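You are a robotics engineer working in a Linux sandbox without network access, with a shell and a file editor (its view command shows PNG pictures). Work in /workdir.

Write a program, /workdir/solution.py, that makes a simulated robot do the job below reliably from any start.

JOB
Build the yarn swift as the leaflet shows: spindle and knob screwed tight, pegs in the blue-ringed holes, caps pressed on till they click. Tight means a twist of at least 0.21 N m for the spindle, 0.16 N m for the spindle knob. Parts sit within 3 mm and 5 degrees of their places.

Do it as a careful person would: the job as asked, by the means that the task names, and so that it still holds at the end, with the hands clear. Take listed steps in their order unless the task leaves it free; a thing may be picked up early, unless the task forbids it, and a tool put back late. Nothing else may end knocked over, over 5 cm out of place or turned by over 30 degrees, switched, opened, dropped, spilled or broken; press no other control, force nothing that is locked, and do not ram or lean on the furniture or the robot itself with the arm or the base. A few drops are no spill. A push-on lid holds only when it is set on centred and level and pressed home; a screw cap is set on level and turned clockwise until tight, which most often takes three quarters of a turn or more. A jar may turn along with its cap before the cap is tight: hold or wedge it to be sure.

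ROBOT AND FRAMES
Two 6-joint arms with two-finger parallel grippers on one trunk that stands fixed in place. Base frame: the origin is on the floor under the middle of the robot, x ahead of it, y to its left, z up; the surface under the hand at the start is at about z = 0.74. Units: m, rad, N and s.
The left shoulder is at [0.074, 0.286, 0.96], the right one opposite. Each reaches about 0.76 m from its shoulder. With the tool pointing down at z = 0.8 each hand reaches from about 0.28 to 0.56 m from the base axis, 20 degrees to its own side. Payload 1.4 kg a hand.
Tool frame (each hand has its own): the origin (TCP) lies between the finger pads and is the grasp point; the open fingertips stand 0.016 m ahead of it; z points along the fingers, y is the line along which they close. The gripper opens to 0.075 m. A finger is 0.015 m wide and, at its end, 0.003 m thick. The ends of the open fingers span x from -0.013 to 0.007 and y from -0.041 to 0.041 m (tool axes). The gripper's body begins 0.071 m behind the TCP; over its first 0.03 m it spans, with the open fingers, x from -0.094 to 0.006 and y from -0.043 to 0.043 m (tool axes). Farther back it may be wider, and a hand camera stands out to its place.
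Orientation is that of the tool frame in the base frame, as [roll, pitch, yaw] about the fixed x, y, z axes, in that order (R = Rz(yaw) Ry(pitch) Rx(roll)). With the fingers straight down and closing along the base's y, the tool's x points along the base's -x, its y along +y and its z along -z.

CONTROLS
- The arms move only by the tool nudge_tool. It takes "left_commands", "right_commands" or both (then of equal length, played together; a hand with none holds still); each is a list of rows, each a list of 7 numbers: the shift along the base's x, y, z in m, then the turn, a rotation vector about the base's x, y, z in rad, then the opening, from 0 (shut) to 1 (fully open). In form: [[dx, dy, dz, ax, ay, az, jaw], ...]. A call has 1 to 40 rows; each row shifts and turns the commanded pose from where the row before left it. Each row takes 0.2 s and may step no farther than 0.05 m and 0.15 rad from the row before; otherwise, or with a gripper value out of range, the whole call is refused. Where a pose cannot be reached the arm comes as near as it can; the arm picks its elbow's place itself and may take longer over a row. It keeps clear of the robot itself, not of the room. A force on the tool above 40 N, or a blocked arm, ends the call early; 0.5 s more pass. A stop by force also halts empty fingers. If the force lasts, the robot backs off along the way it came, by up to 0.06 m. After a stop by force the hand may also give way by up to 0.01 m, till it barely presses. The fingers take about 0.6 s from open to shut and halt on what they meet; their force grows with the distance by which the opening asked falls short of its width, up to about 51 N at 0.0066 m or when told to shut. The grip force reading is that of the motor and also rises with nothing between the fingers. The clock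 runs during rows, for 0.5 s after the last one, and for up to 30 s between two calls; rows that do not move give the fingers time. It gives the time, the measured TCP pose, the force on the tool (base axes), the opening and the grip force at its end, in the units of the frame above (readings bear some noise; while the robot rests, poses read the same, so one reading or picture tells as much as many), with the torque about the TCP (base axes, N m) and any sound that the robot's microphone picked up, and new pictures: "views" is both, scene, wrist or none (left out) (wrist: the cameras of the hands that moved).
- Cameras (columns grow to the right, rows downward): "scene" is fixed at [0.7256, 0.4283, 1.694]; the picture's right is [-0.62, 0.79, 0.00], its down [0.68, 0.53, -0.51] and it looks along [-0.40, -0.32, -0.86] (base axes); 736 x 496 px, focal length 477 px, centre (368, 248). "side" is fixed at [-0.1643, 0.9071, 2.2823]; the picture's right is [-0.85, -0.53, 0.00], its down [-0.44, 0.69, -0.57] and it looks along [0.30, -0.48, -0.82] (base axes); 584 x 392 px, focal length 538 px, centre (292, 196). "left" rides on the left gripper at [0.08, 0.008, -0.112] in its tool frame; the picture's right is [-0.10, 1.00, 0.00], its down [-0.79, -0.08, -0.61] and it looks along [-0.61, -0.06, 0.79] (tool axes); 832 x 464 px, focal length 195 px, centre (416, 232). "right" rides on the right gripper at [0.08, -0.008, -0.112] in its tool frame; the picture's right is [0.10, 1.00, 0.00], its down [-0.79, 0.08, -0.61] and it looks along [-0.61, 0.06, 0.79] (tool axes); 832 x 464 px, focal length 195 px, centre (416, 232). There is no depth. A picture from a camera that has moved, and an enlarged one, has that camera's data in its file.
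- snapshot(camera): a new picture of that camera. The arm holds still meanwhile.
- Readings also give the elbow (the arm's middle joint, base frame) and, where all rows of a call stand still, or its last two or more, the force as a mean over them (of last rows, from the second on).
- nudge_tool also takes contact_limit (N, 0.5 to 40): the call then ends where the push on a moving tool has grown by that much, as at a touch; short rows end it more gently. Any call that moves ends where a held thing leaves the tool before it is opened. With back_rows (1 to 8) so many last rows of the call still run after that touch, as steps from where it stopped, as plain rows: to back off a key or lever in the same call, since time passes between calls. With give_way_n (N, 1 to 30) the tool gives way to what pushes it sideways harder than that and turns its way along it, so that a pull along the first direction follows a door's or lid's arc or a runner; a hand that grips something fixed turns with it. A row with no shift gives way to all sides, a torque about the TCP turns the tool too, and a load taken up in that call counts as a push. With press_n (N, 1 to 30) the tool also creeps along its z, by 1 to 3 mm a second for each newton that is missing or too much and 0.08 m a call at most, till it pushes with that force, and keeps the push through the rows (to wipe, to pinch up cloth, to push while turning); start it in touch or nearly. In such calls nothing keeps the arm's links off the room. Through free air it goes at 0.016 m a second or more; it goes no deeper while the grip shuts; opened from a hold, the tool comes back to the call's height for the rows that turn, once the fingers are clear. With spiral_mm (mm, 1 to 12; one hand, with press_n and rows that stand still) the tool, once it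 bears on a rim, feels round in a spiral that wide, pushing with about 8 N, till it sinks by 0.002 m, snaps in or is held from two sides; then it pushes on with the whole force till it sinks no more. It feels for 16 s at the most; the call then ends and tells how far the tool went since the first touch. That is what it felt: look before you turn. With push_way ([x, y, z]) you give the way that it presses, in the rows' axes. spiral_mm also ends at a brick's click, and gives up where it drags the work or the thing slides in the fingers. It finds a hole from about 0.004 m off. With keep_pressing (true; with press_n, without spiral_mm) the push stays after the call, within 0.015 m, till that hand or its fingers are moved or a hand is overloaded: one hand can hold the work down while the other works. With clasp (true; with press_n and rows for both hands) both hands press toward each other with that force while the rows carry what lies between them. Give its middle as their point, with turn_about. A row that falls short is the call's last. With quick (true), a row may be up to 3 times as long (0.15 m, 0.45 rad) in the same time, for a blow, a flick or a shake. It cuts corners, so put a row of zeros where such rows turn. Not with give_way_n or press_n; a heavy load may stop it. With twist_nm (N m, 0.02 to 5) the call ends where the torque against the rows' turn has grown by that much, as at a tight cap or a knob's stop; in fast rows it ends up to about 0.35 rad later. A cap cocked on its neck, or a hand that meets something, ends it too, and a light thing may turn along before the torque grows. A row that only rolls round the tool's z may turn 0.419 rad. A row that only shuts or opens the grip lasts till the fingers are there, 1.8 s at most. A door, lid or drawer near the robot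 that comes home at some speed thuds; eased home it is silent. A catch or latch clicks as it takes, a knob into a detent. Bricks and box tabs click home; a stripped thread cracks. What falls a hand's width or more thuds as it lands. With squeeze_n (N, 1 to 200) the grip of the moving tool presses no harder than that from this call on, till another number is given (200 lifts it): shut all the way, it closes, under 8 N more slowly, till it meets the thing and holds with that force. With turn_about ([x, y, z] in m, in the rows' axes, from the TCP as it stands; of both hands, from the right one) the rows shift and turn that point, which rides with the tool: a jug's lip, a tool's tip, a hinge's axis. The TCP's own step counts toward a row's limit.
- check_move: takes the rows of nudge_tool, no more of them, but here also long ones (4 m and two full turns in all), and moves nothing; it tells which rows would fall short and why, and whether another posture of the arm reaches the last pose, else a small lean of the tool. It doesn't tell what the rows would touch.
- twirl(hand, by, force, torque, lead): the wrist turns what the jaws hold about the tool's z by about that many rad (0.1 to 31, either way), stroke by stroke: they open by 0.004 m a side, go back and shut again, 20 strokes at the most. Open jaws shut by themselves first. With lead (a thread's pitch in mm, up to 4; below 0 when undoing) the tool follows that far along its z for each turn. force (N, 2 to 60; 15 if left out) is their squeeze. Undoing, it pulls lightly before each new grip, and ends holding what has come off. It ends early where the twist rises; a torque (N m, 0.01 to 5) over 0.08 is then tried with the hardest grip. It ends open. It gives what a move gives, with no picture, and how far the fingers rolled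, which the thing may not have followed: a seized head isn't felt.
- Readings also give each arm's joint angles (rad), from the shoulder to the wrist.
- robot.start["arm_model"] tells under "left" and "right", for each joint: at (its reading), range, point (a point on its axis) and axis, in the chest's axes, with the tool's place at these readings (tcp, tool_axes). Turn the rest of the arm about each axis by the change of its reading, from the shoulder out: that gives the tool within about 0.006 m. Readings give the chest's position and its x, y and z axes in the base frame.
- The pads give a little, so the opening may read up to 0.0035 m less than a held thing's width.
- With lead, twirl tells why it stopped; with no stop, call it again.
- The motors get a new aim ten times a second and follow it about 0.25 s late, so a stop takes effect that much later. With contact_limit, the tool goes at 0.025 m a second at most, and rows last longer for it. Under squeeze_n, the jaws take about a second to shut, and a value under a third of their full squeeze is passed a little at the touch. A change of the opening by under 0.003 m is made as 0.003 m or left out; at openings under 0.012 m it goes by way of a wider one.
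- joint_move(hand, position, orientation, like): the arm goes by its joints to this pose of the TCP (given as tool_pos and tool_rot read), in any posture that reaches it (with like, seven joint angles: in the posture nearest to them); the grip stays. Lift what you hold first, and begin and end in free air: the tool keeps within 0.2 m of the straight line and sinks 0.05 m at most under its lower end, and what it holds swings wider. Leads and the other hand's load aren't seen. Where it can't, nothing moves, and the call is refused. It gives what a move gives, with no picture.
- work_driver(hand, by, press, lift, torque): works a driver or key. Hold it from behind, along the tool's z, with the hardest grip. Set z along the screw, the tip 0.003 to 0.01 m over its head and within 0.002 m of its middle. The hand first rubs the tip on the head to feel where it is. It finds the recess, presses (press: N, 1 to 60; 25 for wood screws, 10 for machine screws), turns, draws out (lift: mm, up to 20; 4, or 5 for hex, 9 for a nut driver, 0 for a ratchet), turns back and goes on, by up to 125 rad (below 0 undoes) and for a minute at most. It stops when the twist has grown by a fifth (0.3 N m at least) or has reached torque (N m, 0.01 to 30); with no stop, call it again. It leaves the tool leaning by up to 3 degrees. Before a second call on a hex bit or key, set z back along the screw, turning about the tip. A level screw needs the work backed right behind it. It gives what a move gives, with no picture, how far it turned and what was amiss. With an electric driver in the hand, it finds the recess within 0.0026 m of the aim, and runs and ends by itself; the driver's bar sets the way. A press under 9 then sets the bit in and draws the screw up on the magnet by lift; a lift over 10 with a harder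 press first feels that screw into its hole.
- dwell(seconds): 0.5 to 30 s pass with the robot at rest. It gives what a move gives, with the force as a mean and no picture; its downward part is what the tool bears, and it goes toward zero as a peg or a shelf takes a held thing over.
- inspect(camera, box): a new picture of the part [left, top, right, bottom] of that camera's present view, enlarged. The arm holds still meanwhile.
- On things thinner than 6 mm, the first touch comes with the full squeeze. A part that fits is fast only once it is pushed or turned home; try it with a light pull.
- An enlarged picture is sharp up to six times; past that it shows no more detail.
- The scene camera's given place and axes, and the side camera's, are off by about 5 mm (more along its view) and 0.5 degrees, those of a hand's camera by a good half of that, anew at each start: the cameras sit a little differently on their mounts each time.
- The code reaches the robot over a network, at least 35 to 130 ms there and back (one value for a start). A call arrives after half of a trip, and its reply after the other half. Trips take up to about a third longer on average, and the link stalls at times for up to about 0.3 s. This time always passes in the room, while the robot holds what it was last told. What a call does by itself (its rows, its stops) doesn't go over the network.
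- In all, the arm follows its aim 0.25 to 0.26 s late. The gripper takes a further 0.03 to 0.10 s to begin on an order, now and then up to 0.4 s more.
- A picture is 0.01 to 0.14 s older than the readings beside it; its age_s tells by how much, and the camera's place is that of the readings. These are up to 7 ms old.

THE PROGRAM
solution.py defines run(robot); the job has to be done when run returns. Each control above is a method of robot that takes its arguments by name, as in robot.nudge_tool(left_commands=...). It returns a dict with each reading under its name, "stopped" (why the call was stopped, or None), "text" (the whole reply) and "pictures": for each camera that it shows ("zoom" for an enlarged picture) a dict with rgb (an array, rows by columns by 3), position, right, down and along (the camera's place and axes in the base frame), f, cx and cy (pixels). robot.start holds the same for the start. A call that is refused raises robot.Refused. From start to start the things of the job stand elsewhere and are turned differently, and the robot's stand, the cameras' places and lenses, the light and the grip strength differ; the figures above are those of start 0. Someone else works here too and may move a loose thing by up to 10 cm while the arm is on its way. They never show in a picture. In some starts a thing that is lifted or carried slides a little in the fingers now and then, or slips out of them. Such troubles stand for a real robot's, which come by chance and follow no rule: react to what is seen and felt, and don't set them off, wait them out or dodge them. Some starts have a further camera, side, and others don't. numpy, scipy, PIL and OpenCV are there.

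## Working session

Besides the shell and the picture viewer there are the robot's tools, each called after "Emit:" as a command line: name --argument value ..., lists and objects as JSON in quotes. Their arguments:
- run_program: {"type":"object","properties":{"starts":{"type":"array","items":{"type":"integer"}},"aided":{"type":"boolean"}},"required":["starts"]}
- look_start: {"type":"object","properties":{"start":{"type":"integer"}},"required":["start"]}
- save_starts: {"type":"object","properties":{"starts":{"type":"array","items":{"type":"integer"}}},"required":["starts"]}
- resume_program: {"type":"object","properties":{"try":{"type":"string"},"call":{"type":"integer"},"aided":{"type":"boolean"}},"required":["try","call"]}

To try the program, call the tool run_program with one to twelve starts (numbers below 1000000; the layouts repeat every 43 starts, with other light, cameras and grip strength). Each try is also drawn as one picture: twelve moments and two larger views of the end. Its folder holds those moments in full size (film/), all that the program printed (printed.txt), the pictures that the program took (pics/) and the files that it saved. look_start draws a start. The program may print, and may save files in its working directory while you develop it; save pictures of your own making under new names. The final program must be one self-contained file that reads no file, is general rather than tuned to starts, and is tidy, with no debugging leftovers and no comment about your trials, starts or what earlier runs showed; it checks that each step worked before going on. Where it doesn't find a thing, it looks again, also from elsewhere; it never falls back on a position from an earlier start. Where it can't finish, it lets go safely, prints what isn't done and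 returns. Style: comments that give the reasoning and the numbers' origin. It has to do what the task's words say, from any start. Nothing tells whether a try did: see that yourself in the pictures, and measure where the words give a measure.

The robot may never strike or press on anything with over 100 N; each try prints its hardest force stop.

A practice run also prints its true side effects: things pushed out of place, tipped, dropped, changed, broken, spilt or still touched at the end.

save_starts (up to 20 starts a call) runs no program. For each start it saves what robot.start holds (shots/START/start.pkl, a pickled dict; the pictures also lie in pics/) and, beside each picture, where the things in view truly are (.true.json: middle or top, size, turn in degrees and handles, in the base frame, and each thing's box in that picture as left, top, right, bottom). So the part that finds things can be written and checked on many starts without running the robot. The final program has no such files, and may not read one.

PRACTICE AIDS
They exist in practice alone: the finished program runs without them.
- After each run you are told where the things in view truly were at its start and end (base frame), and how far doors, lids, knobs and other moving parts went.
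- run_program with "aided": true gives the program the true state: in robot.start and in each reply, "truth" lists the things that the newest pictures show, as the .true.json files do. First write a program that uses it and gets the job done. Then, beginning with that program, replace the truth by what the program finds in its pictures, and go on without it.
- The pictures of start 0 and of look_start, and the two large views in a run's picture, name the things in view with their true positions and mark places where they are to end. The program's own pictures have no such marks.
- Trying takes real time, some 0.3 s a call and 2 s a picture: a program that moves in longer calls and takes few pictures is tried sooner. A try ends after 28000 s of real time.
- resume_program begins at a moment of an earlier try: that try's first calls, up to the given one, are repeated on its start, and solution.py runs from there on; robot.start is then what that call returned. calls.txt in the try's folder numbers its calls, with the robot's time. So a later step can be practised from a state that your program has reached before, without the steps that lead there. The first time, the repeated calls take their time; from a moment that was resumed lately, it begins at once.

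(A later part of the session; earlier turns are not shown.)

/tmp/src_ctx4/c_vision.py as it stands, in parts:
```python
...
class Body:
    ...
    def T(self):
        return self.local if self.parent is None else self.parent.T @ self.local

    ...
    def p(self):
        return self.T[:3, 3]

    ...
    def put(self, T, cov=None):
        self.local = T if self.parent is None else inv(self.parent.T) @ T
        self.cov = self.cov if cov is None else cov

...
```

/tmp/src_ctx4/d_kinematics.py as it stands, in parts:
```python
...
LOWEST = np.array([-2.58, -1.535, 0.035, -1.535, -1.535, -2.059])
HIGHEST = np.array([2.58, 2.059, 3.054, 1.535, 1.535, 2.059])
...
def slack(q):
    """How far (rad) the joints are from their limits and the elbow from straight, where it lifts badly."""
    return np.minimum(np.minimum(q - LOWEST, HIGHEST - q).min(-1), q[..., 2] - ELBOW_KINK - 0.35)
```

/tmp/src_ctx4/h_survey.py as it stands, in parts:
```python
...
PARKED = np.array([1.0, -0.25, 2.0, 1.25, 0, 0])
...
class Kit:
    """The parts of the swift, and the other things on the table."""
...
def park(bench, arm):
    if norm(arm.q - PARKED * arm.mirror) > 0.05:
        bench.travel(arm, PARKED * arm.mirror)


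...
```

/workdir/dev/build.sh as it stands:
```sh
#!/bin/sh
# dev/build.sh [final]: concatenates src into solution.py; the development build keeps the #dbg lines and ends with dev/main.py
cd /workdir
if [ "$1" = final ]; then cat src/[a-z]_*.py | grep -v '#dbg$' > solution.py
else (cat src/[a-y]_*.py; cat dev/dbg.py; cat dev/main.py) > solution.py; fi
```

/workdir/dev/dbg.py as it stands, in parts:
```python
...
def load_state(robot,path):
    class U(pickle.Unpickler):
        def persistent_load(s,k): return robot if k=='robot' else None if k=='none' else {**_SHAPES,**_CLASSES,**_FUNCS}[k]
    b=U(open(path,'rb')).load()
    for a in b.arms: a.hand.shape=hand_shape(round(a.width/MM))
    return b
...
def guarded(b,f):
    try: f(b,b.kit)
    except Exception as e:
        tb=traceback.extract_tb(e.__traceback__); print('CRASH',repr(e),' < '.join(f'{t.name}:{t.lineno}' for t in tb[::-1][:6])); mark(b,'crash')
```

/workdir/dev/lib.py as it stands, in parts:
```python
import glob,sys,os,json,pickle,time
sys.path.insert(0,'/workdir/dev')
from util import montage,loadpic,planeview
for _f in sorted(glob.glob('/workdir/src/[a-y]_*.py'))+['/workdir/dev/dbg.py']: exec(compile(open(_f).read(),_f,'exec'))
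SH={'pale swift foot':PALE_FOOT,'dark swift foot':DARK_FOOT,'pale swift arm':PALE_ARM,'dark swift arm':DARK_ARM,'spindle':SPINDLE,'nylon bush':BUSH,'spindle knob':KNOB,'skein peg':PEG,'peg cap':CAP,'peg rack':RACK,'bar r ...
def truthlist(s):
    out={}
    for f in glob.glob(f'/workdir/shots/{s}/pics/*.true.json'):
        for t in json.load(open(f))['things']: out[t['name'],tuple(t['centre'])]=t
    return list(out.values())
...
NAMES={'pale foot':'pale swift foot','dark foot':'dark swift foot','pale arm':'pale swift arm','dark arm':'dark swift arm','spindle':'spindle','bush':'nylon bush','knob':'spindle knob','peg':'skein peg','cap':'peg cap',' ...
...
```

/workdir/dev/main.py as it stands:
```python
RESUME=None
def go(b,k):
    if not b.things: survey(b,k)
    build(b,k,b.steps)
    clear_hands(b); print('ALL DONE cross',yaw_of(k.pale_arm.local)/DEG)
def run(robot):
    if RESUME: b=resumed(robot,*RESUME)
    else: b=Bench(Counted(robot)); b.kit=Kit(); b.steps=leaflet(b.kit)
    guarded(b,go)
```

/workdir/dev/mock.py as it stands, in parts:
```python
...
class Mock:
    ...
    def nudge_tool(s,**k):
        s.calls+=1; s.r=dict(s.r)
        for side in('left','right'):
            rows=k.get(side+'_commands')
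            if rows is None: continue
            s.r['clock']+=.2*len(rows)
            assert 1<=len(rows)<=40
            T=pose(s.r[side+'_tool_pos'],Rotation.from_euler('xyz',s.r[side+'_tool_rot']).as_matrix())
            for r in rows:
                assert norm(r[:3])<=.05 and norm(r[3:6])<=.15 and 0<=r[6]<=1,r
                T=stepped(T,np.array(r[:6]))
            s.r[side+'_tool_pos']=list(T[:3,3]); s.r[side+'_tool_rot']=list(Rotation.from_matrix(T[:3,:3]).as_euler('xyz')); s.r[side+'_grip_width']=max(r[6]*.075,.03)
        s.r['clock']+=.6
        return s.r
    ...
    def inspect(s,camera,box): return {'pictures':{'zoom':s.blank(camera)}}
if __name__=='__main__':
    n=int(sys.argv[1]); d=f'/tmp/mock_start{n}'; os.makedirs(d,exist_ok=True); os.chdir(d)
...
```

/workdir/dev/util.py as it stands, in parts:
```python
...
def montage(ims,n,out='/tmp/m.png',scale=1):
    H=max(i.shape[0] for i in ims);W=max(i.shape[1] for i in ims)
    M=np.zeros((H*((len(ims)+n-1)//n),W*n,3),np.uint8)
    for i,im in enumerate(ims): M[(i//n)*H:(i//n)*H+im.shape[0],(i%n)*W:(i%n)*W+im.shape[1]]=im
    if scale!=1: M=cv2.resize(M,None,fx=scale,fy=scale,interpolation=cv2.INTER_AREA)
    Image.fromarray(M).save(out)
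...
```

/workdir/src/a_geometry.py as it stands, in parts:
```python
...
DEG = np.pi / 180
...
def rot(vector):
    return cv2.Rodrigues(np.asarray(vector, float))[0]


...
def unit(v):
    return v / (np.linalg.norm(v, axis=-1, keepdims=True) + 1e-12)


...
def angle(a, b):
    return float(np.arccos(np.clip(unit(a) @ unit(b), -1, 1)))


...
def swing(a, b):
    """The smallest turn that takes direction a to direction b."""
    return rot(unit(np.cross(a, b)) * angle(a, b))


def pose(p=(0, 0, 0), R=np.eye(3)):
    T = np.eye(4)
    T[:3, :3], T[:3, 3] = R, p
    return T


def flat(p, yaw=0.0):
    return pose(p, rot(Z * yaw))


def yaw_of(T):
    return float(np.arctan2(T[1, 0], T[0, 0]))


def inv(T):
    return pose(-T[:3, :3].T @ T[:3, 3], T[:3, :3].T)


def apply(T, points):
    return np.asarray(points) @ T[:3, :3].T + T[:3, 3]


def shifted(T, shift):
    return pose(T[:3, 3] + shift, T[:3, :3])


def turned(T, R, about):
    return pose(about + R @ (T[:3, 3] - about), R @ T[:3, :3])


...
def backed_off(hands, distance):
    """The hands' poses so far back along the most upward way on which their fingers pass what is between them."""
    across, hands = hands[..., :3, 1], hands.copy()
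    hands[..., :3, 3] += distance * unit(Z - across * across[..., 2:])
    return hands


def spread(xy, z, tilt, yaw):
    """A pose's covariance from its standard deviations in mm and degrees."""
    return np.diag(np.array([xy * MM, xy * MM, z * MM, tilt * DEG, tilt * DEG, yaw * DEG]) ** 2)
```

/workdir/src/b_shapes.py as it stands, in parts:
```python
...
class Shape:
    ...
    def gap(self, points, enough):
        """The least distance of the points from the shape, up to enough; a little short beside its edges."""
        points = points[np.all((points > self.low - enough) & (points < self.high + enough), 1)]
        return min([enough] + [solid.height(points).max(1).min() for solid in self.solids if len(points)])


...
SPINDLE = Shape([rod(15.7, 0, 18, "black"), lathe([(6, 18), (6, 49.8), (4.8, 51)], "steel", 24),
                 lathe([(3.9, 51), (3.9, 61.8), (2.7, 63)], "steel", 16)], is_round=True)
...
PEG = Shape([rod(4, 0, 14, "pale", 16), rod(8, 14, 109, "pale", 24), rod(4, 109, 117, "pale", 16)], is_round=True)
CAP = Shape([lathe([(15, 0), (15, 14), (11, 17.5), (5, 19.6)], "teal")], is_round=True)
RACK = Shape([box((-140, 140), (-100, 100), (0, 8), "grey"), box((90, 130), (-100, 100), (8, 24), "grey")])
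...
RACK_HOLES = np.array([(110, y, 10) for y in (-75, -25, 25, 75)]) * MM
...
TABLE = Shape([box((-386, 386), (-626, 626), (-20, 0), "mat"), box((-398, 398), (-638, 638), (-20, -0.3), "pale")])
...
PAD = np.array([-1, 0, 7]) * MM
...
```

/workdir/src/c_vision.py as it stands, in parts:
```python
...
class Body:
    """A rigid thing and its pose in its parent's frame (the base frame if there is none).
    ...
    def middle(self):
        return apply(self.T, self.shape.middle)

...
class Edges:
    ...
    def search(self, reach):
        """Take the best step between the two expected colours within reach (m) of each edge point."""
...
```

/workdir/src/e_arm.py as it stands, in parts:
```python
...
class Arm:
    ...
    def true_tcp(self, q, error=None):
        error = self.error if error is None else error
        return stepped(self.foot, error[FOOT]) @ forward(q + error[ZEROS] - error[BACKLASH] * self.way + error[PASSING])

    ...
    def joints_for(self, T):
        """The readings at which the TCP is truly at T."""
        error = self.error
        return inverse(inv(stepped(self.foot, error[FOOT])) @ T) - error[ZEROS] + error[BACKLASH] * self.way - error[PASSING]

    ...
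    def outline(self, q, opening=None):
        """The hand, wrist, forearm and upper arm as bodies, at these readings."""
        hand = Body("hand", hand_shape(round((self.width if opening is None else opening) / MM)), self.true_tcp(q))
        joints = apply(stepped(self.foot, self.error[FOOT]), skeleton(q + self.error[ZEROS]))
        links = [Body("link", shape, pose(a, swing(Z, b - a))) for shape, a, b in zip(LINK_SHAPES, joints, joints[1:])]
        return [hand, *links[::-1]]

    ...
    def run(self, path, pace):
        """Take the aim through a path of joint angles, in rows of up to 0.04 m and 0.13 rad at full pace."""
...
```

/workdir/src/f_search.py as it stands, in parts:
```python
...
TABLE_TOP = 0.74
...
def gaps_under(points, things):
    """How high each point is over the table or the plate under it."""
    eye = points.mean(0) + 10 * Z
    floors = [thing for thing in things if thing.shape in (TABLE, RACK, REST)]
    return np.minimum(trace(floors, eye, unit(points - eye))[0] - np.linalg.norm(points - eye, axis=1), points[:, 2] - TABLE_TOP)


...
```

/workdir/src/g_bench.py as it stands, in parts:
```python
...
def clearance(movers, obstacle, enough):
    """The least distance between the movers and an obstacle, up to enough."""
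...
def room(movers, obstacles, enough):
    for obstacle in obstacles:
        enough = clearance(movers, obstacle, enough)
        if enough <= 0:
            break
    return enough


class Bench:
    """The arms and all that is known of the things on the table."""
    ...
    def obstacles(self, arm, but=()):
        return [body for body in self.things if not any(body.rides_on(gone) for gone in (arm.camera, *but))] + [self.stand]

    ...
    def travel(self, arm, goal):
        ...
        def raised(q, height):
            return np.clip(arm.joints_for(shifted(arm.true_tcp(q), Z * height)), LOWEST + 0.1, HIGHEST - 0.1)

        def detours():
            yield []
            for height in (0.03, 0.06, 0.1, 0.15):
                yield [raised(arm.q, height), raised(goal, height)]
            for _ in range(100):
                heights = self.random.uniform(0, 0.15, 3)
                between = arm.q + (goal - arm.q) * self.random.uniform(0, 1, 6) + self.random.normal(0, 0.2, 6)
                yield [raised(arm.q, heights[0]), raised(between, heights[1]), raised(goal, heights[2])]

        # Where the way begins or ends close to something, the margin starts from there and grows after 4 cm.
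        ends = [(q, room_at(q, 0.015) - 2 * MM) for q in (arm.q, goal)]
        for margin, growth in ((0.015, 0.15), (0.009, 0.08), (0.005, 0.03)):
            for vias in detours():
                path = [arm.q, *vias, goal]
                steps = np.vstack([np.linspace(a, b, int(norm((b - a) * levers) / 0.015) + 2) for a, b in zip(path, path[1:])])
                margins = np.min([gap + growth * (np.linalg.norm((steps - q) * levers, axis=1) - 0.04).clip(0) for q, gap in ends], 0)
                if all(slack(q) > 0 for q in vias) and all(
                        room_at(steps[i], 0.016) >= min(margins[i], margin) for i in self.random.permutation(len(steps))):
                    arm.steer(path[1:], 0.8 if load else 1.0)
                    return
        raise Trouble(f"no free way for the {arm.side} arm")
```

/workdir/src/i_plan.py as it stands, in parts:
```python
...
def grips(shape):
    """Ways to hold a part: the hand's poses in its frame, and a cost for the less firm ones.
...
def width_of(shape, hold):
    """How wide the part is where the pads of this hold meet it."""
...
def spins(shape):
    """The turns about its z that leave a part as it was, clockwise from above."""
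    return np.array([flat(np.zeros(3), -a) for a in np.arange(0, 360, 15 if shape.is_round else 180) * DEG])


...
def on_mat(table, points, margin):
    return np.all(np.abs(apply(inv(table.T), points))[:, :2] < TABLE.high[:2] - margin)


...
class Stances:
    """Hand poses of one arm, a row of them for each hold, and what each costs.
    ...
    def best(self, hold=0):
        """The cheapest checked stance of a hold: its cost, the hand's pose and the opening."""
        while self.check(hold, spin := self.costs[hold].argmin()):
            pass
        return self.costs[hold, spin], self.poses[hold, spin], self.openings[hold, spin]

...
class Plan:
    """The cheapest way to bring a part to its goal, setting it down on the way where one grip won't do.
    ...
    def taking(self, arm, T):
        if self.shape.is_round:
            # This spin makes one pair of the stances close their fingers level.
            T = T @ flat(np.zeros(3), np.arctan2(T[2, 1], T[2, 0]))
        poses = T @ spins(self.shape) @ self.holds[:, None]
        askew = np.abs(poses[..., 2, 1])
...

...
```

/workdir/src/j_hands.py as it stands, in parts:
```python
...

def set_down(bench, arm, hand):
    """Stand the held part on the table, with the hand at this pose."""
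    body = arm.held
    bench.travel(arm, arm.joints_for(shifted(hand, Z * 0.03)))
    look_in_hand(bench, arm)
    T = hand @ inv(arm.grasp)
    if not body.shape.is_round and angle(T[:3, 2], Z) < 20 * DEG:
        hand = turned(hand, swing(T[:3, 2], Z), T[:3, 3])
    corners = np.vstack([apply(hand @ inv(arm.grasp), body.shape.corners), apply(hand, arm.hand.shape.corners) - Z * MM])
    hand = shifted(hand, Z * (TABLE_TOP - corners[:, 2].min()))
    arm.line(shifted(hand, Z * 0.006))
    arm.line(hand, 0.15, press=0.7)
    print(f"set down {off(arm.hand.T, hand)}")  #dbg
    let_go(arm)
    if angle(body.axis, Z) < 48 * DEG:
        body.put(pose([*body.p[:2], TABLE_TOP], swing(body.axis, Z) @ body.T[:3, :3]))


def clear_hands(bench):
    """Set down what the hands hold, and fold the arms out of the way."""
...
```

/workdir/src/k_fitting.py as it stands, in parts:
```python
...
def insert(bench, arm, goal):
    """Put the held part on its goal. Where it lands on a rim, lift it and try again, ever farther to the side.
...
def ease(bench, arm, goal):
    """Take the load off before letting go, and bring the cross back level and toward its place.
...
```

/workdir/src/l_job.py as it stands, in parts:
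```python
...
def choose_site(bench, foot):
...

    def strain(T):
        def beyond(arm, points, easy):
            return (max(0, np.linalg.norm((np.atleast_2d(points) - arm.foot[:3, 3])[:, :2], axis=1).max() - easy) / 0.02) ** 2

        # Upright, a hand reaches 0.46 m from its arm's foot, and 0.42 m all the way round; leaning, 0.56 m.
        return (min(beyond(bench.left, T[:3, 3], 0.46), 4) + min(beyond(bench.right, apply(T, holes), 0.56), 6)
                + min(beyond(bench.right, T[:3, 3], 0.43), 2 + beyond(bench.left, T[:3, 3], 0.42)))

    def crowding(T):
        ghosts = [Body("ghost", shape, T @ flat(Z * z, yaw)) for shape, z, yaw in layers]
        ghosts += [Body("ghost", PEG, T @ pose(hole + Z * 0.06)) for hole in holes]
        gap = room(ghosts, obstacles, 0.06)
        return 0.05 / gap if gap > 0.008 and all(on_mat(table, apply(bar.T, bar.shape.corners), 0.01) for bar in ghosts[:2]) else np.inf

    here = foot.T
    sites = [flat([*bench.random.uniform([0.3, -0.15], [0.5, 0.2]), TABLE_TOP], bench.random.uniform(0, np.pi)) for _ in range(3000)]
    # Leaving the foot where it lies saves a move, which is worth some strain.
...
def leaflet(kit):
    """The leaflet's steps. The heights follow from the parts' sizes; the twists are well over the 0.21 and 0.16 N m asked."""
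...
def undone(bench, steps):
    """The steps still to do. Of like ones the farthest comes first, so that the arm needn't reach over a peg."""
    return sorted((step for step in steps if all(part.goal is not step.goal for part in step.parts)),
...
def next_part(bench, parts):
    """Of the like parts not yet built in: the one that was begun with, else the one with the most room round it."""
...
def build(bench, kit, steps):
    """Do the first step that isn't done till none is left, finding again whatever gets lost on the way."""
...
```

```bash
cd /workdir; cat > dev/dry.py <<'E'
"""Dry run: belief = truth, ideal arm. Checks logic and planning. usage: dry.py start [side]"""
import sys,os,io,contextlib; sys.path.insert(0,'/workdir/dev')
import lib
from lib import *
from mock import Mock
G=lib.__dict__
def make(s,side=False):
    m=Mock(s); m.r['text']=''; m.start['text']=''; m.n=0
    b=Bench(m); k=b.kit=Kit(); TL=truthlist(s); T={t['name']:t for t in TL}
    rack=np.array(T['peg rack']['centre']) if 'peg rack' in T else np.array(T['bar rest']['centre'])-[.04,.67,0]
    rest=rack+[.04,.67,0]
    b.things=[Body('table',TABLE,pose([rest[0]+.16,rest[1]-.335,.74]))]
    k.rack.shape=RACK; k.rack.put(pose([*rack[:2],.74])); k.rest.put(pose([*rest[:2],.74])); k.leaflet.put(pose([rest[0]+.30,rest[1]-.335,.74]))
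    b.things+=[k.leaflet,k.rack,k.rest]
    for body,hole in zip(k.pegs,RACK_HOLES): body.put(k.rack.T@pose(hole)); b.things.append(body)
    caps=[t for t in TL if t['name']=='peg cap']
    for body,t in [(x,T.get(NAMES[x.name])) for x in(k.pale_foot,k.dark_foot,k.pale_arm,k.dark_arm,k.spindle,k.bush,k.knob)]+list(itertools.zip_longest(k.caps,caps[:4])):
        if t is None: t=dict(centre=rack+[-.05,.14+.04*len(b.things)%3*.02,0],yaw=0,tilt=0); print('made up',body.name)
        R=rot(Z*t['yaw']*DEG)@rot(X*t['tilt']*DEG)
        if side and body is k.pale_arm: R=rot(Z*.1)@rot(X*90*DEG); t=dict(centre=rest+[0,.15,0])
        body.put(pose(np.array(t['centre'])-R@body.shape.middle,R))
        body.put(shifted(body.T,-Z*gaps_under(apply(body.T,body.shape.points),b.things).min())); b.things.append(body)
    for x in b.things: x.play=spread(1,1,1,1)
    b.steps=leaflet(k); return b,k
def patch(b):
    def look(self,arm,at,points): return {x:1.0 for x in at}
    Bench.look=look; G['examine']=lambda bench,arm,body:True; G['mark']=lambda *a:None
    def steer(self,path,pace=1.0,press=None):
        self.run(path,pace)
        if press and press>10 and self.held and self.held.shape is CAP: self.sounds+='snap'
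    Arm.steer=steer
    nudge=b.robot.nudge_tool
    def nudge_tool(**kw):
        r=nudge(**kw); b.robot.n+=1
        for a in b.arms:
            if a.side+'_commands' in kw:
                w=kw[a.side+'_commands'][-1][6]*.075
                if w==0:
                    x=a.held or min(b.things[4:],key=lambda x:x.shape.gap(apply(inv(x.T)@a.hand.T,PAD[None]),1)); w=width_of(x.shape,inv(x.T)@a.hand.T)
                r[a.side+'_grip_width']=w
        return r
    b.robot.nudge_tool=nudge_tool
    def turn(arm,stroke,goal,height):
        arm.steer([arm.joints_for(T) for T in stroke]); x=b.kit.spindle if goal.twist>.33 else b.kit.knob
        x.put(shifted(x.T,-Z*.003)); return 1 if height<.001 else 0
    G['turn']=turn
    sd=G['set_down']
    def set_down(bench,arm,hand):
        x=arm.held; sd(bench,arm,hand)
        if x.shape is SPINDLE and angle(x.axis,Z)>1:
            h=unit(x.axis*[1,1,0]); x.put(turned(x.T,swing(x.axis,h*np.sin(105*DEG)+Z*np.cos(105*DEG)),x.middle))
        x.put(shifted(x.T,-Z*gaps_under(apply(x.T,x.shape.points),b.things).min()))
    G['set_down']=set_down
if __name__=='__main__':
    s=int(sys.argv[1]); b,k=make(s,len(sys.argv)>2); patch(b); t=time.time(); out=io.StringIO()
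    with contextlib.redirect_stdout(out):
        try:
            for a in b.arms: park(b,a)
            build(b,k,b.steps); k.pale_arm.local=k.pale_arm.local@pose(R=rot(Z*.2)); build(b,k,b.steps); clear_hands(b); print('ALL DONE')
        except Exception as e: print('CRASH',repr(e),' < '.join(f'{t.name}:{t.lineno}' for t in traceback.extract_tb(e.__traceback__)[::-1][:6]))
    open(f'/tmp/dry{s}.txt','w').write(out.getvalue())
    import re
    L=out.getvalue().split('\n'); o=[]
    for l in L:
        m=re.search(r'plan (.*?) ([\d.]+) stops (\d+) (.*)',l)
        if m and "', 0," not in m[4][:10] and (float(m[2])>6.5): o.append(f'{m[1]} {m[2]}/{m[4].count("(")//2-m[4].count("int64")//2}')
        if re.search('CRASH|DONE|anew|LOST|CROSS',l): o.append(l[:200])
    print(s,f'{time.time()-t:.0f}s',L[0][:12],'; '.join(o))
E
export OMP_NUM_THREADS=1; python dev/dry.py 0 & python dev/dry.py 6; wait
```

```text
0 23s site 0.4 Non spindle 13.9/2; CROSS 0.0; CROSS -11.5; CROSS 0.0; ALL DONE
6 25s site 1.7 (ar spindle 13.3/2; pale arm 8.0/1; CROSS 0.0; CROSS -11.5; CROSS -0.0; ALL DONE
```

```bash
cd /workdir; export OMP_NUM_THREADS=1; (for s in 1 3 5 7 9 11 13 15 17 19; do python dev/dry.py $s; done) > /tmp/d1.txt & (for s in 2 4 8 10 12 14 16 18; do python dev/dry.py $s; done; python dev/dry.py 0 side;  python dev/dry.py 6 side) > /tmp/d2.txt; wait; cat /tmp/d1.txt /tmp/d2.txt | sed 's/CROSS -*0.0; CROSS -11.5; CROSS -*0.0; //'
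```

```text
1 34s site 4.6 (ar spindle 19.8/3; spindle 15.0/2; spindle 6.9/1; ALL DONE
3 63s site 3.3 (ar spindle 12.6/2; Starting the step anew: no free way for the right arm; Starting the step anew: no grip brings the cap to its place; Starting the step anew: no grip brings the cap to its place; Starting the step anew: no grip brings the cap to its place; Starting the step anew: no grip brings the cap to its place; Starting the step anew: no grip brings the cap to its place; Starting the step anew: no grip brings the cap to its place; Starting the step anew: no grip brings the cap to its place; Starting the step anew: no grip brings the cap to its place; Starting the step anew: no grip brings the cap to its place; Starting the step anew: no grip brings the cap to its place; CRASH Trouble('ten tries failed') build:96 < <module>:59
5 21s site 3.3 (ar spindle 12.7/2; ALL DONE
7 22s site 2.2 (ar spindle 13.6/2; knob 10.7/2; ALL DONE
9 24s site 1.9 (ar spindle 15.9/2; pale arm 6.8/1; ALL DONE
11 23s site 3.3 (ar spindle 12.3/2; ALL DONE
13 23s site 2.0 (ar spindle 12.4/2; ALL DONE
15 77s site 7.3 (ar spindle 13.1/2; Starting the step anew: no grip brings the cap to its place; Starting the step anew: no grip brings the cap to its place; Starting the step anew: no grip brings the cap to its place; Starting the step anew: no grip brings the cap to its place; Starting the step anew: no grip brings the cap to its place; Starting the step anew: no grip brings the cap to its place; Starting the step anew: no grip brings the cap to its place; Starting the step anew: no grip brings the cap to its place; Starting the step anew: no grip brings the cap to its place; Starting the step anew: no grip brings the cap to its place; CRASH Trouble('ten tries failed') build:96 < <module>:59
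17 24s site 1.7 (ar spindle 12.4/2; ALL DONE
19 19s site 4.1 (ar spindle 14.3/2; ALL DONE
2 21s site 1.5 (ar spindle 13.0/2; ALL DONE
4 20s site 1.9 (ar spindle 13.1/2; ALL DONE
8 71s site 8.4 (ar spindle 13.1/2; knob 10.7/2; Starting the step anew: no grip brings the cap to its place; Starting the step anew: no grip brings the cap to its place; Starting the step anew: no grip brings the cap to its place; Starting the step anew: no grip brings the cap to its place; Starting the step anew: no grip brings the cap to its place; Starting the step anew: no grip brings the cap to its place; Starting the step anew: no grip brings the cap to its place; Starting the step anew: no grip brings the cap to its place; Starting the step anew: no grip brings the cap to its place; Starting the step anew: no grip brings the cap to its place; CRASH Trouble('ten tries failed') build:96 < <module>:59
10 18s site 1.7 (ar knob 10.4/2; ALL DONE
12 21s site 1.9 (ar spindle 15.2/2; ALL DONE
14 23s site 1.4 (ar spindle 15.0/2; ALL DONE
16 20s site 2.2 (ar spindle 13.3/2; ALL DONE
18 23s site 2.2 (ar spindle 12.6/2; ALL DONE
0 25s site 0.4 Non spindle 13.9/2; pale arm 14.5/2; Starting the step anew: no free way for the right arm; ALL DONE
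6 24s site 1.7 (ar spindle 13.3/2; pale arm 14.0/2; ALL DONE
```

```bash
cd /workdir; export OMP_NUM_THREADS=1; for s in 3 8 15; do head -1 /tmp/dry$s.txt; grep -oE "plan (cap|peg).*|Starting.*" /tmp/dry$s.txt | sed 's/np.int64//g' | head -17 | tail -13; done; grep -B3 anew /tmp/dry0.txt | cut -c1-250;  python - <<'E'
import sys; sys.path.insert(0,'/workdir/dev')
from lib import *
for s in (1,4,6,9):
    b=load_state(None,f'/workdir/runs/025_start{s}/step0.pkl'); k=b.kit
    print(s,k.leaflet.p-k.rest.p,yaw_of(k.leaflet.T)/DEG,k.rest.p,b.things[0].p-k.rest.p)
E
```

```text
site 3.3 (array([0.39, 0.  ]), 41) from [0.36 0.09]
plan peg 4.2 stops 0 [('r', 52, 30, 0.5), ('r', 52, 30, 0.7)]
plan peg 0.7 stops 0 [('r', 0, 30, 0.7)]
plan peg 3.6 stops 0 [('r', 17, 15, 0.3), ('r', 17, 15, 0.3)]
plan peg 0.3 stops 0 [('r', 0, 15, 0.3)]
plan peg 3.6 stops 0 [('r', 53, 15, 0.3), ('r', 53, 15, 0.3)]
plan peg 0.3 stops 0 [('r', 0, 15, 0.3)]
plan cap 6.2 stops 0 [('r', 14, 45, 2.4), ('r', 14, 45, 0.8)]
plan cap 0.8 stops 0 [('r', 0, 45, 0.8)]
plan cap 5.8 stops 0 [('l', 14, 45, 1.9), ('l', 14, 45, 0.8)]
plan cap 0.8 stops 0 [('l', 0, 45, 0.8)]
plan cap 4.8 stops 0 [('r', 17, 15, 1.5), ('r', 17, 15, 0.4)]
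plan cap 0.4 stops 0 [('r', 0, 15, 0.4)]
Starting the step anew: no grip brings the cap to its place
site 8.4 (array([0.39, 0.04]), 133) from [0.35 0.14]
plan peg 3.6 stops 0 [('r', 17, 15, 0.3), ('r', 17, 15, 0.3)]
plan peg 0.3 stops 0 [('r', 0, 15, 0.3)]
plan peg 3.6 stops 0 [('r', 53, 15, 0.3), ('r', 53, 15, 0.3)]
plan peg 0.3 stops 0 [('r', 0, 15, 0.3)]
plan cap 4.7 stops 0 [('r', 14, 26, 0.8), ('r', 14, 45, 0.9)]
plan cap 0.9 stops 0 [('r', 0, 45, 0.9)]
plan cap 6.5 stops 0 [('r', 14, 45, 2.6), ('r', 14, 45, 0.9)]
plan cap 0.9 stops 0 [('r', 0, 45, 0.9)]
plan cap 4.8 stops 0 [('r', 17, 15, 1.5), ('r', 17, 15, 0.4)]
plan cap 0.4 stops 0 [('r', 0, 15, 0.4)]
Starting the step anew: no grip brings the cap to its place
Starting the step anew: no grip brings the cap to its place
Starting the step anew: no grip brings the cap to its place
site 7.3 (array([0.39, 0.04]), 137) from [0.36 0.14]
plan peg 3.6 stops 0 [('r', 17, 15, 0.3), ('r', 17, 15, 0.3)]
plan peg 0.3 stops 0 [('r', 0, 15, 0.3)]
plan peg 3.6 stops 0 [('r', 53, 15, 0.3), ('r', 53, 15, 0.3)]
plan peg 0.3 stops 0 [('r', 0, 15, 0.3)]
plan cap 6.0 stops 0 [('r', 14, 45, 2.1), ('r', 14, 45, 0.9)]
plan cap 0.9 stops 0 [('r', 0, 45, 0.9)]
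Starting the step anew: no grip brings the cap to its place
Starting the step anew: no grip brings the cap to its place
Starting the step anew: no grip brings the cap to its place
Starting the step anew: no grip brings the cap to its place
Starting the step anew: no grip brings the cap to its place
Starting the step anew: no grip brings the cap to its place
Starting the step anew: no grip brings the cap to its place
15:(0.0 -0.0 15.0) 12:(0.0 -0.0 12.0) 9:(0.0 -0.0 9.0) 1:(0.0 -0.0 1.0) 0:(0.0 -0.0 0.0) in hand (0.0 0.0 0.0 | 0.0 0.0 0.0) LEFT 0.0
SEATED? peg (0.0 -0.0 -0.0 | 0.0 0.0 0.0)
plan peg 3.7 stops 0 [('r', 17, 15, 0.3), ('r', 17, 15, 0.4)]
Starting the step anew: no free way for the right arm
1 [ 0.23 -0.36  0.  ] -19.070663238305254 [0.51 0.37 0.74] [ 0.16 -0.34 -0.  ]
4 [ 0.3  -0.36  0.  ] -7.124036954521798 [0.46 0.27 0.74] [ 0.16 -0.33 -0.  ]
6 [ 0.29 -0.37  0.  ] -18.23545753466058 [0.43 0.38 0.74] [ 0.16 -0.34  0.  ]
9 [ 0.24 -0.41  0.  ] -9.85781114842718 [0.42 0.37 0.74] [ 0.16 -0.34 -0.  ]
```

```bash
cd /workdir; export OMP_NUM_THREADS=1; cat > /tmp/e.py <<'E'
import sys; sys.path.insert(0,'/workdir/dev')
from dry import *
def top(b):
    im=np.full((560,1000,3),255,np.uint8)
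    def px(p): return np.c_[500-p[:,1]*800,600-p[:,0]*800].round().astype(np.int32)
    for x in [b.stand]+b.things:
        for so in x.shape.solids: cv2.polylines(im,[cv2.convexHull(px(apply(x.T,so.corners)))],True,(255,0,0) if x.shape is CAP else (0,0,0))
    for a in b.arms:
        for x in a.outline(a.q):
            for so in x.shape.solids: cv2.polylines(im,[cv2.convexHull(px(apply(x.T,so.corners)))],True,(0,0,255))
    return im
ims=[]
for s in (3,15):
    b,k=make(s); patch(b)
    class Stop(Exception): pass
    ch=G['clear_hands']
    def stop(b): raise Stop
    G['clear_hands']=stop
    with contextlib.redirect_stdout(io.StringIO()):
        for a in b.arms: park(b,a)
        try: build(b,k,b.steps)
        except Stop: pass
    G['clear_hands']=ch
    ims.append(top(b)); st=undone(b,b.steps)[0]; part=next_part(b,st.parts); print(s,st.goal.T[:3,3],part.p,angle(part.axis,Z)/DEG,[c.p for c in k.caps if not c.goal])
    pl=Plan(b,part,st.goal)
    for a,g in zip(b.arms,pl.at_goal):
        t=pl.taking(a,part.T)
        print(a.side,'give',min(g.best(h)[0] for h in range(len(pl.holds))),'take',t.costs.min(),min(t.best(h)[0] for h in range(len(pl.holds))))
montage(ims,1)
E
python /tmp/e.py
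```

```text
3 [ 0.54 -0.01  0.8 ] [ 0.44 -0.17  0.75] 0.00011459665254114654 [array([ 0.37, -0.17,  0.75]), array([ 0.37, -0.24,  0.75]), array([ 0.51, -0.35,  0.74]), array([ 0.24, -0.24,  0.75])]
left give 0.8041029771702997 take 0.8731953402395335 0.8829646923215209
right give 0.7214620834898084 take 0.2799214402326582 0.2799214402326582
15 [0.38 0.19 0.91] [ 0.18 -0.23  0.75] 30.000000000198497 [array([ 0.37, -0.12,  0.75]), array([ 0.34, -0.18,  0.75]), array([ 0.18, -0.23,  0.75])]
left give 0.34161499852570304 take 0.5929368064715332 inf
right give 0.8875343402349063 take 0.4998678292896633 inf
```

View /tmp/m.png

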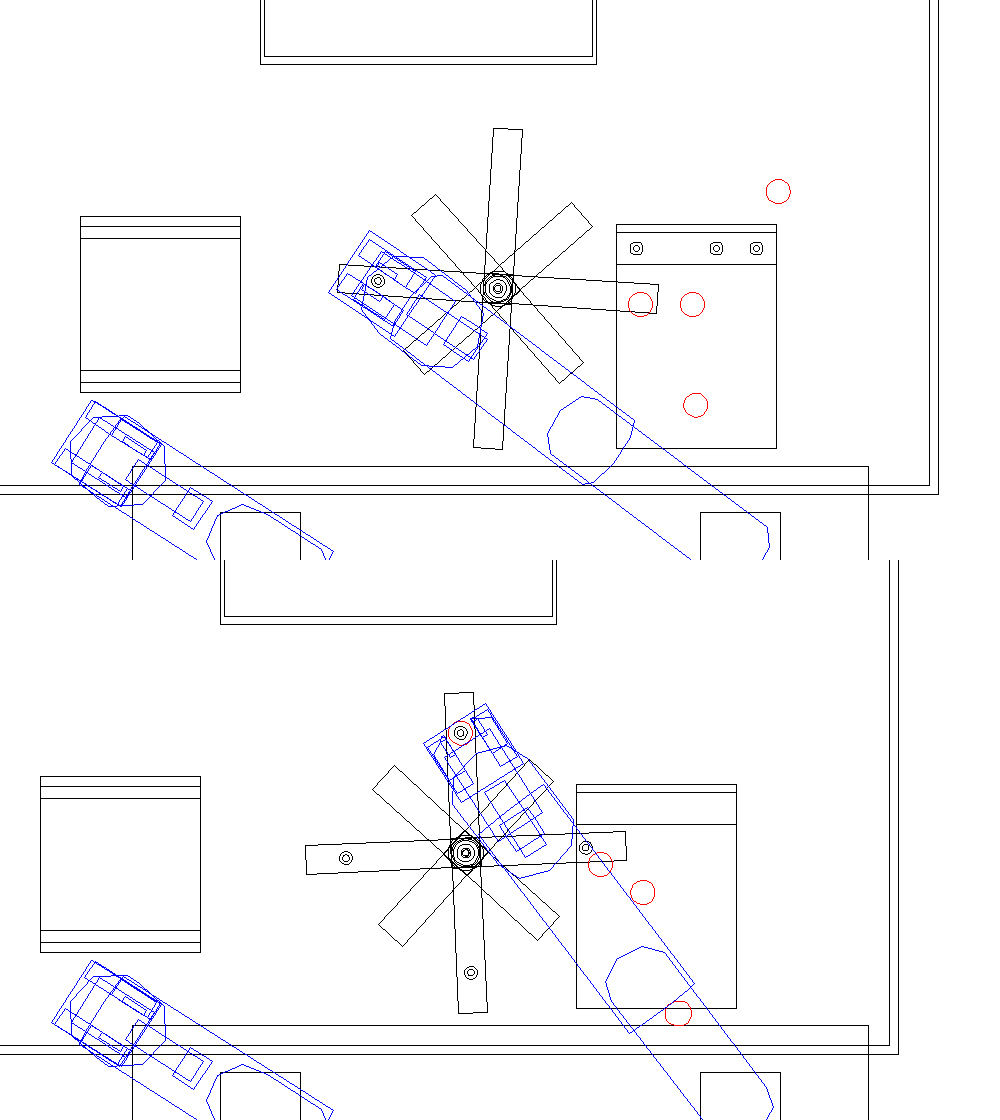

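```bash
cd /workdir; export OMP_NUM_THREADS=1; cat > /tmp/e.py <<'E'
import sys; sys.path.insert(0,'/workdir/dev')
from dry import *
b,k=make(0); a=b.right
for name,shape,z in(('peg',PEG,.8),('cap',CAP,.909)):
    holds,costs=grips(shape); lean=np.round([np.arctan2(h[0,2],-h[2,2])/DEG for h in holds]).astype(int)
    for d in np.arange(.46,.72,.02):
        T=pose([.06+d*.7,-.3+d*.714,z]); st=Stances(a,T@spins(shape)@holds[:,None],costs[:,None],[.02]*len(holds),[],.03)
        c=st.costs.min(1); print(name,f'{d:.2f}',' '.join(f'{L}:{c[lean==L].min():.1f}' for L in sorted(set(lean)) if c[lean==L].min()<9))
E
python /tmp/e.py
```

```text
peg 0.46 -60:1.6 -45:1.2 -30:0.9 -15:0.8 0:0.9 15:0.3 30:0.4 45:0.8 60:1.3
peg 0.48 -60:1.7 -45:1.2 -30:0.9 -15:0.8 0:1.1 15:0.4 30:0.4 45:0.8 60:1.3
peg 0.50 -60:1.7 -45:1.3 -30:1.0 -15:1.0 0:2.2 15:0.6 30:0.5 45:0.8 60:1.3
peg 0.52 -60:1.9 -45:1.4 -30:1.4 -15:1.7 30:0.5 45:0.8 60:1.3
peg 0.54 -60:2.8 -45:1.9 -30:1.6 -15:1.8 30:0.6 45:0.8 60:1.2
peg 0.56 -60:3.2 -45:2.0 -30:1.7 30:0.7 45:0.8 60:1.2
peg 0.58 -60:3.7 -45:2.1 30:1.5 45:0.8 60:1.2
peg 0.60 -60:5.5 45:0.9 60:1.3
peg 0.62 45:1.0 60:1.3
peg 0.64 45:1.3 60:1.3
peg 0.66 60:1.4
peg 0.68 60:1.5
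peg 0.70 60:1.8
cap 0.46 -60:1.8 -45:1.4 -30:1.2 -15:1.4 0:2.9 15:0.6 30:0.5 45:0.8 60:1.3
cap 0.48 -60:1.9 -45:1.5 -30:1.4 -15:1.6 15:1.0 30:0.5 45:0.8 60:1.3
cap 0.50 -60:2.1 -45:1.7 -30:1.5 -15:1.6 30:0.5 45:0.8 60:1.3
cap 0.52 -60:2.6 -45:1.8 -30:1.5 -15:2.9 30:0.6 45:0.8 60:1.2
cap 0.54 -60:2.8 -45:1.9 -30:1.6 30:0.8 45:0.8 60:1.2
cap 0.56 -60:3.2 -45:2.0 45:0.8 60:1.2
cap 0.58 -60:3.7 -45:2.7 45:0.9 60:1.3
cap 0.60 -60:5.5 45:1.0 60:1.3
cap 0.62 45:1.3 60:1.3
cap 0.64 60:1.3
cap 0.66 60:1.4
cap 0.68 60:1.7
cap 0.70 
```

```bash
cd /workdir; export OMP_NUM_THREADS=1; python - <<'E'
def sub(f,a,b,n=1):
    s=open('src/'+f).read(); assert s.count(a)==n,(f,a,s.count(a)); open('src/'+f,'w').write(s.replace(a,b))
sub('l_job.py','''leaning, 0.56 m.''','''leaning by 45 degrees,
        # 0.58 m with ease. The right hand is to set all four pegs, since a peg can't well be passed on.''')
sub('l_job.py','min(beyond(bench.right, apply(T, holes), 0.56), 6)','beyond(bench.right, apply(T, holes), 0.58) / 2')
sub('l_job.py','''        gap = room(ghosts, obstacles, 0.06)
        return 0.05 / gap if gap > 0.008 and all(on_mat(table, apply(bar.T, bar.shape.corners), 0.01) for bar in ghosts[:2]) else np.inf
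''','''        gap = room(ghosts, obstacles, 0.06)
        if gap < 0.008 or not all(on_mat(table, apply(bar.T, bar.shape.corners), 0.01) for bar in ghosts[:2]):
            return np.inf
        return 0.05 / gap + sum(8 * (1 - room([column], ghosts[2:], 0.05) / 0.05) ** 2 for column in columns)
''')
sub('l_job.py','''
    def strain(T):''','''    # The hand must still get at the small parts from above when the cross is on.
    columns = [Body("column", PEG, pose([*thing.middle[:2], TABLE_TOP])) for thing in obstacles if thing.shape.is_round]

    def strain(T):''')
sub('g_bench.py','''            for _ in range(100):
''','''            yield [raised(arm.q, 0.06), PARKED * arm.mirror, raised(goal, 0.06)]
            for _ in range(100):
''')
s=open('dev/dry.py').read()
s=s.replace("k.leaflet.put(pose([rest[0]+.30,rest[1]-.335,.74]))","k.leaflet.put(flat([rest[0]+.24,rest[1]-.37,.74],-.2))").replace("L[0][:12]","L[0][:42]")
s=s.replace("print(s,f'{time","o=[x for i,x in enumerate(o) if x not in o[:i] and 'CROSS' not in x]\n    print(s,f'{time")
open('dev/dry.py','w').write(s)
E
(for s in 1 3 5 7 9 11 13 15 17 19; do python dev/dry.py $s; done) > /tmp/d1.txt & (for s in 0 2 4 6 8 10 12 14 16 18; do python dev/dry.py $s; done) > /tmp/d2.txt; wait; cat /tmp/d1.txt /tmp/d2.txt
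```

```text
1 32s site 5.7 (array([ 0.42, -0.01]), 55) from  spindle 19.6/3; spindle 14.6/2; ALL DONE
3 23s site 2.5 (array([0.36, 0.02]), 88) from [0 spindle 12.6/2; ALL DONE
5 23s site 5.5 (array([0.39, 0.04]), 103) from [ spindle 12.9/2; ALL DONE
7 30s site 2.1 (array([ 0.39, -0.02]), 91) from  spindle 13.6/2; knob 10.6/2; ALL DONE
9 25s site 1.6 (array([ 0.38, -0.01]), 3) from [ spindle 15.9/2; pale arm 6.9/1; ALL DONE
11 22s site 4.6 (array([0.39, 0.04]), 133) from [ spindle 12.3/2; ALL DONE
13 25s site 1.9 (array([0.38, 0.  ]), 179) from [ spindle 12.4/2; ALL DONE
15 70s site 6.6 (array([0.35, 0.06]), 95) from [0 spindle 13.3/2; Starting the step anew: no grip brings the cap to its place; CRASH Trouble('ten tries failed') build:101 < <module>:59
17 25s site 1.4 (array([ 0.37, -0.  ]), 180) from spindle 12.4/2; ALL DONE
19 20s site 4.1 (array([ 0.41, -0.04]), 133) from spindle 14.3/2; ALL DONE
0 23s site 0.1 None from [ 0.36 -0.01] spindle 13.9/2; Starting the step anew: no free way for the right arm; ALL DONE
2 22s site 1.2 (array([ 0.38, -0.01]), 90) from  spindle 13.0/2; ALL DONE
4 20s site 1.3 (array([ 0.39, -0.02]), 91) from  spindle 13.0/2; ALL DONE
6 24s site 1.5 (array([ 0.39, -0.01]), 5) from [ spindle 13.3/2; pale arm 8.0/1; ALL DONE
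8 30s site 7.4 (array([0.34, 0.06]), 92) from [0 spindle 13.1/2; knob 9.2/2; ALL DONE
10 21s site 1.2 (array([ 0.38, -0.01]), 90) from  knob 10.4/2; ALL DONE
12 25s site 1.7 (array([ 0.39, -0.03]), 176) from spindle 15.1/2; ALL DONE
14 22s site 1.4 (array([ 0.39, -0.02]), 91) from  spindle 15.1/2; ALL DONE
16 22s site 1.7 (array([ 0.38, -0.01]), 90) from  spindle 13.6/2; ALL DONE
18 21s site 1.8 (array([ 0.39, -0.02]), 104) from spindle 12.8/2; ALL DONE
```

```bash
cd /workdir; export OMP_NUM_THREADS=1; cat > /tmp/e.py <<'E'
import sys; sys.path.insert(0,'/workdir/dev')
from dry import *
b,k=make(0); patch(b)
tr=Bench.travel
class Stop(Exception): pass
def travel(self,arm,goal):
    try: tr(self,arm,goal)
    except Trouble: G['ST']=(arm,goal); raise Stop
Bench.travel=travel
with contextlib.redirect_stdout(io.StringIO()):
    for a in b.arms: park(b,a)
    try: build(b,k,b.steps)
    except Stop: pass
arm,goal=G['ST']; print(arm.q,goal,arm.held,arm.width,arm.opening,arm.hand.p,arm.true_tcp(goal)[:3,3])
for q in (arm.q,goal):
  for h in (0,.02,.04,.06,.1,.15):
    r=np.clip(arm.joints_for(shifted(arm.true_tcp(q), Z * h)), LOWEST + 0.1, HIGHEST - 0.1)
    print(h,f'{slack(r):.2f}',[(o.name,round(clearance(arm.outline(r)[:3],o,.02)*1000)) for o in b.obstacles(arm) if clearance(arm.outline(r)[:3],o,.02)<.02])
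E
python /tmp/e.py
```

```text
[ 0.77  0.98  0.59  1.05 -0.01 -0.02] [0.08 0.38 1.73 0.77 0.02 0.08] None 0.026000000000000006 0.03 [0.47 0.09 0.94] [ 0.44 -0.27  0.89]
0 0.00 [('peg', 9)]
0.02 -0.35 [('peg', 19)]
0.04 -0.35 []
0.06 -0.35 []
0.1 -0.35 []
0.15 -0.35 []
0 0.77 [('peg', 9)]
0.02 0.69 []
0.04 0.62 []
0.06 0.54 []
0.1 0.38 []
0.15 0.16 []
```

```bash
cd /workdir; export OMP_NUM_THREADS=1; python - <<'E'
def sub(f,a,b,n=1):
    s=open('src/'+f).read(); assert s.count(a)==n,(f,a,s.count(a)); open('src/'+f,'w').write(s.replace(a,b))
sub('g_bench.py','''            return np.clip(arm.joints_for(shifted(arm.true_tcp(q), Z * height)), LOWEST + 0.1, HIGHEST - 0.1)
''','''            # Where straight up is out of reach, the whole arm is lifted about its shoulder.
            above = np.clip(arm.joints_for(shifted(arm.true_tcp(q), Z * height)), LOWEST + 0.1, HIGHEST - 0.1)
            return above if slack(above) > 0 else q - np.eye(6)[1] * height / levers[1]
''')
sub('g_bench.py','all(slack(q) > 0 for q in vias)','all(slack(q) > -0.04 for q in vias)')
E
python dev/dry.py 0; sh dev/build.sh; python -c "
import runpy; runpy.run_path('solution.py')"
```

```text
0 21s site 0.1 None from [ 0.36 -0.01] spindle 13.9/2; ALL DONE
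```

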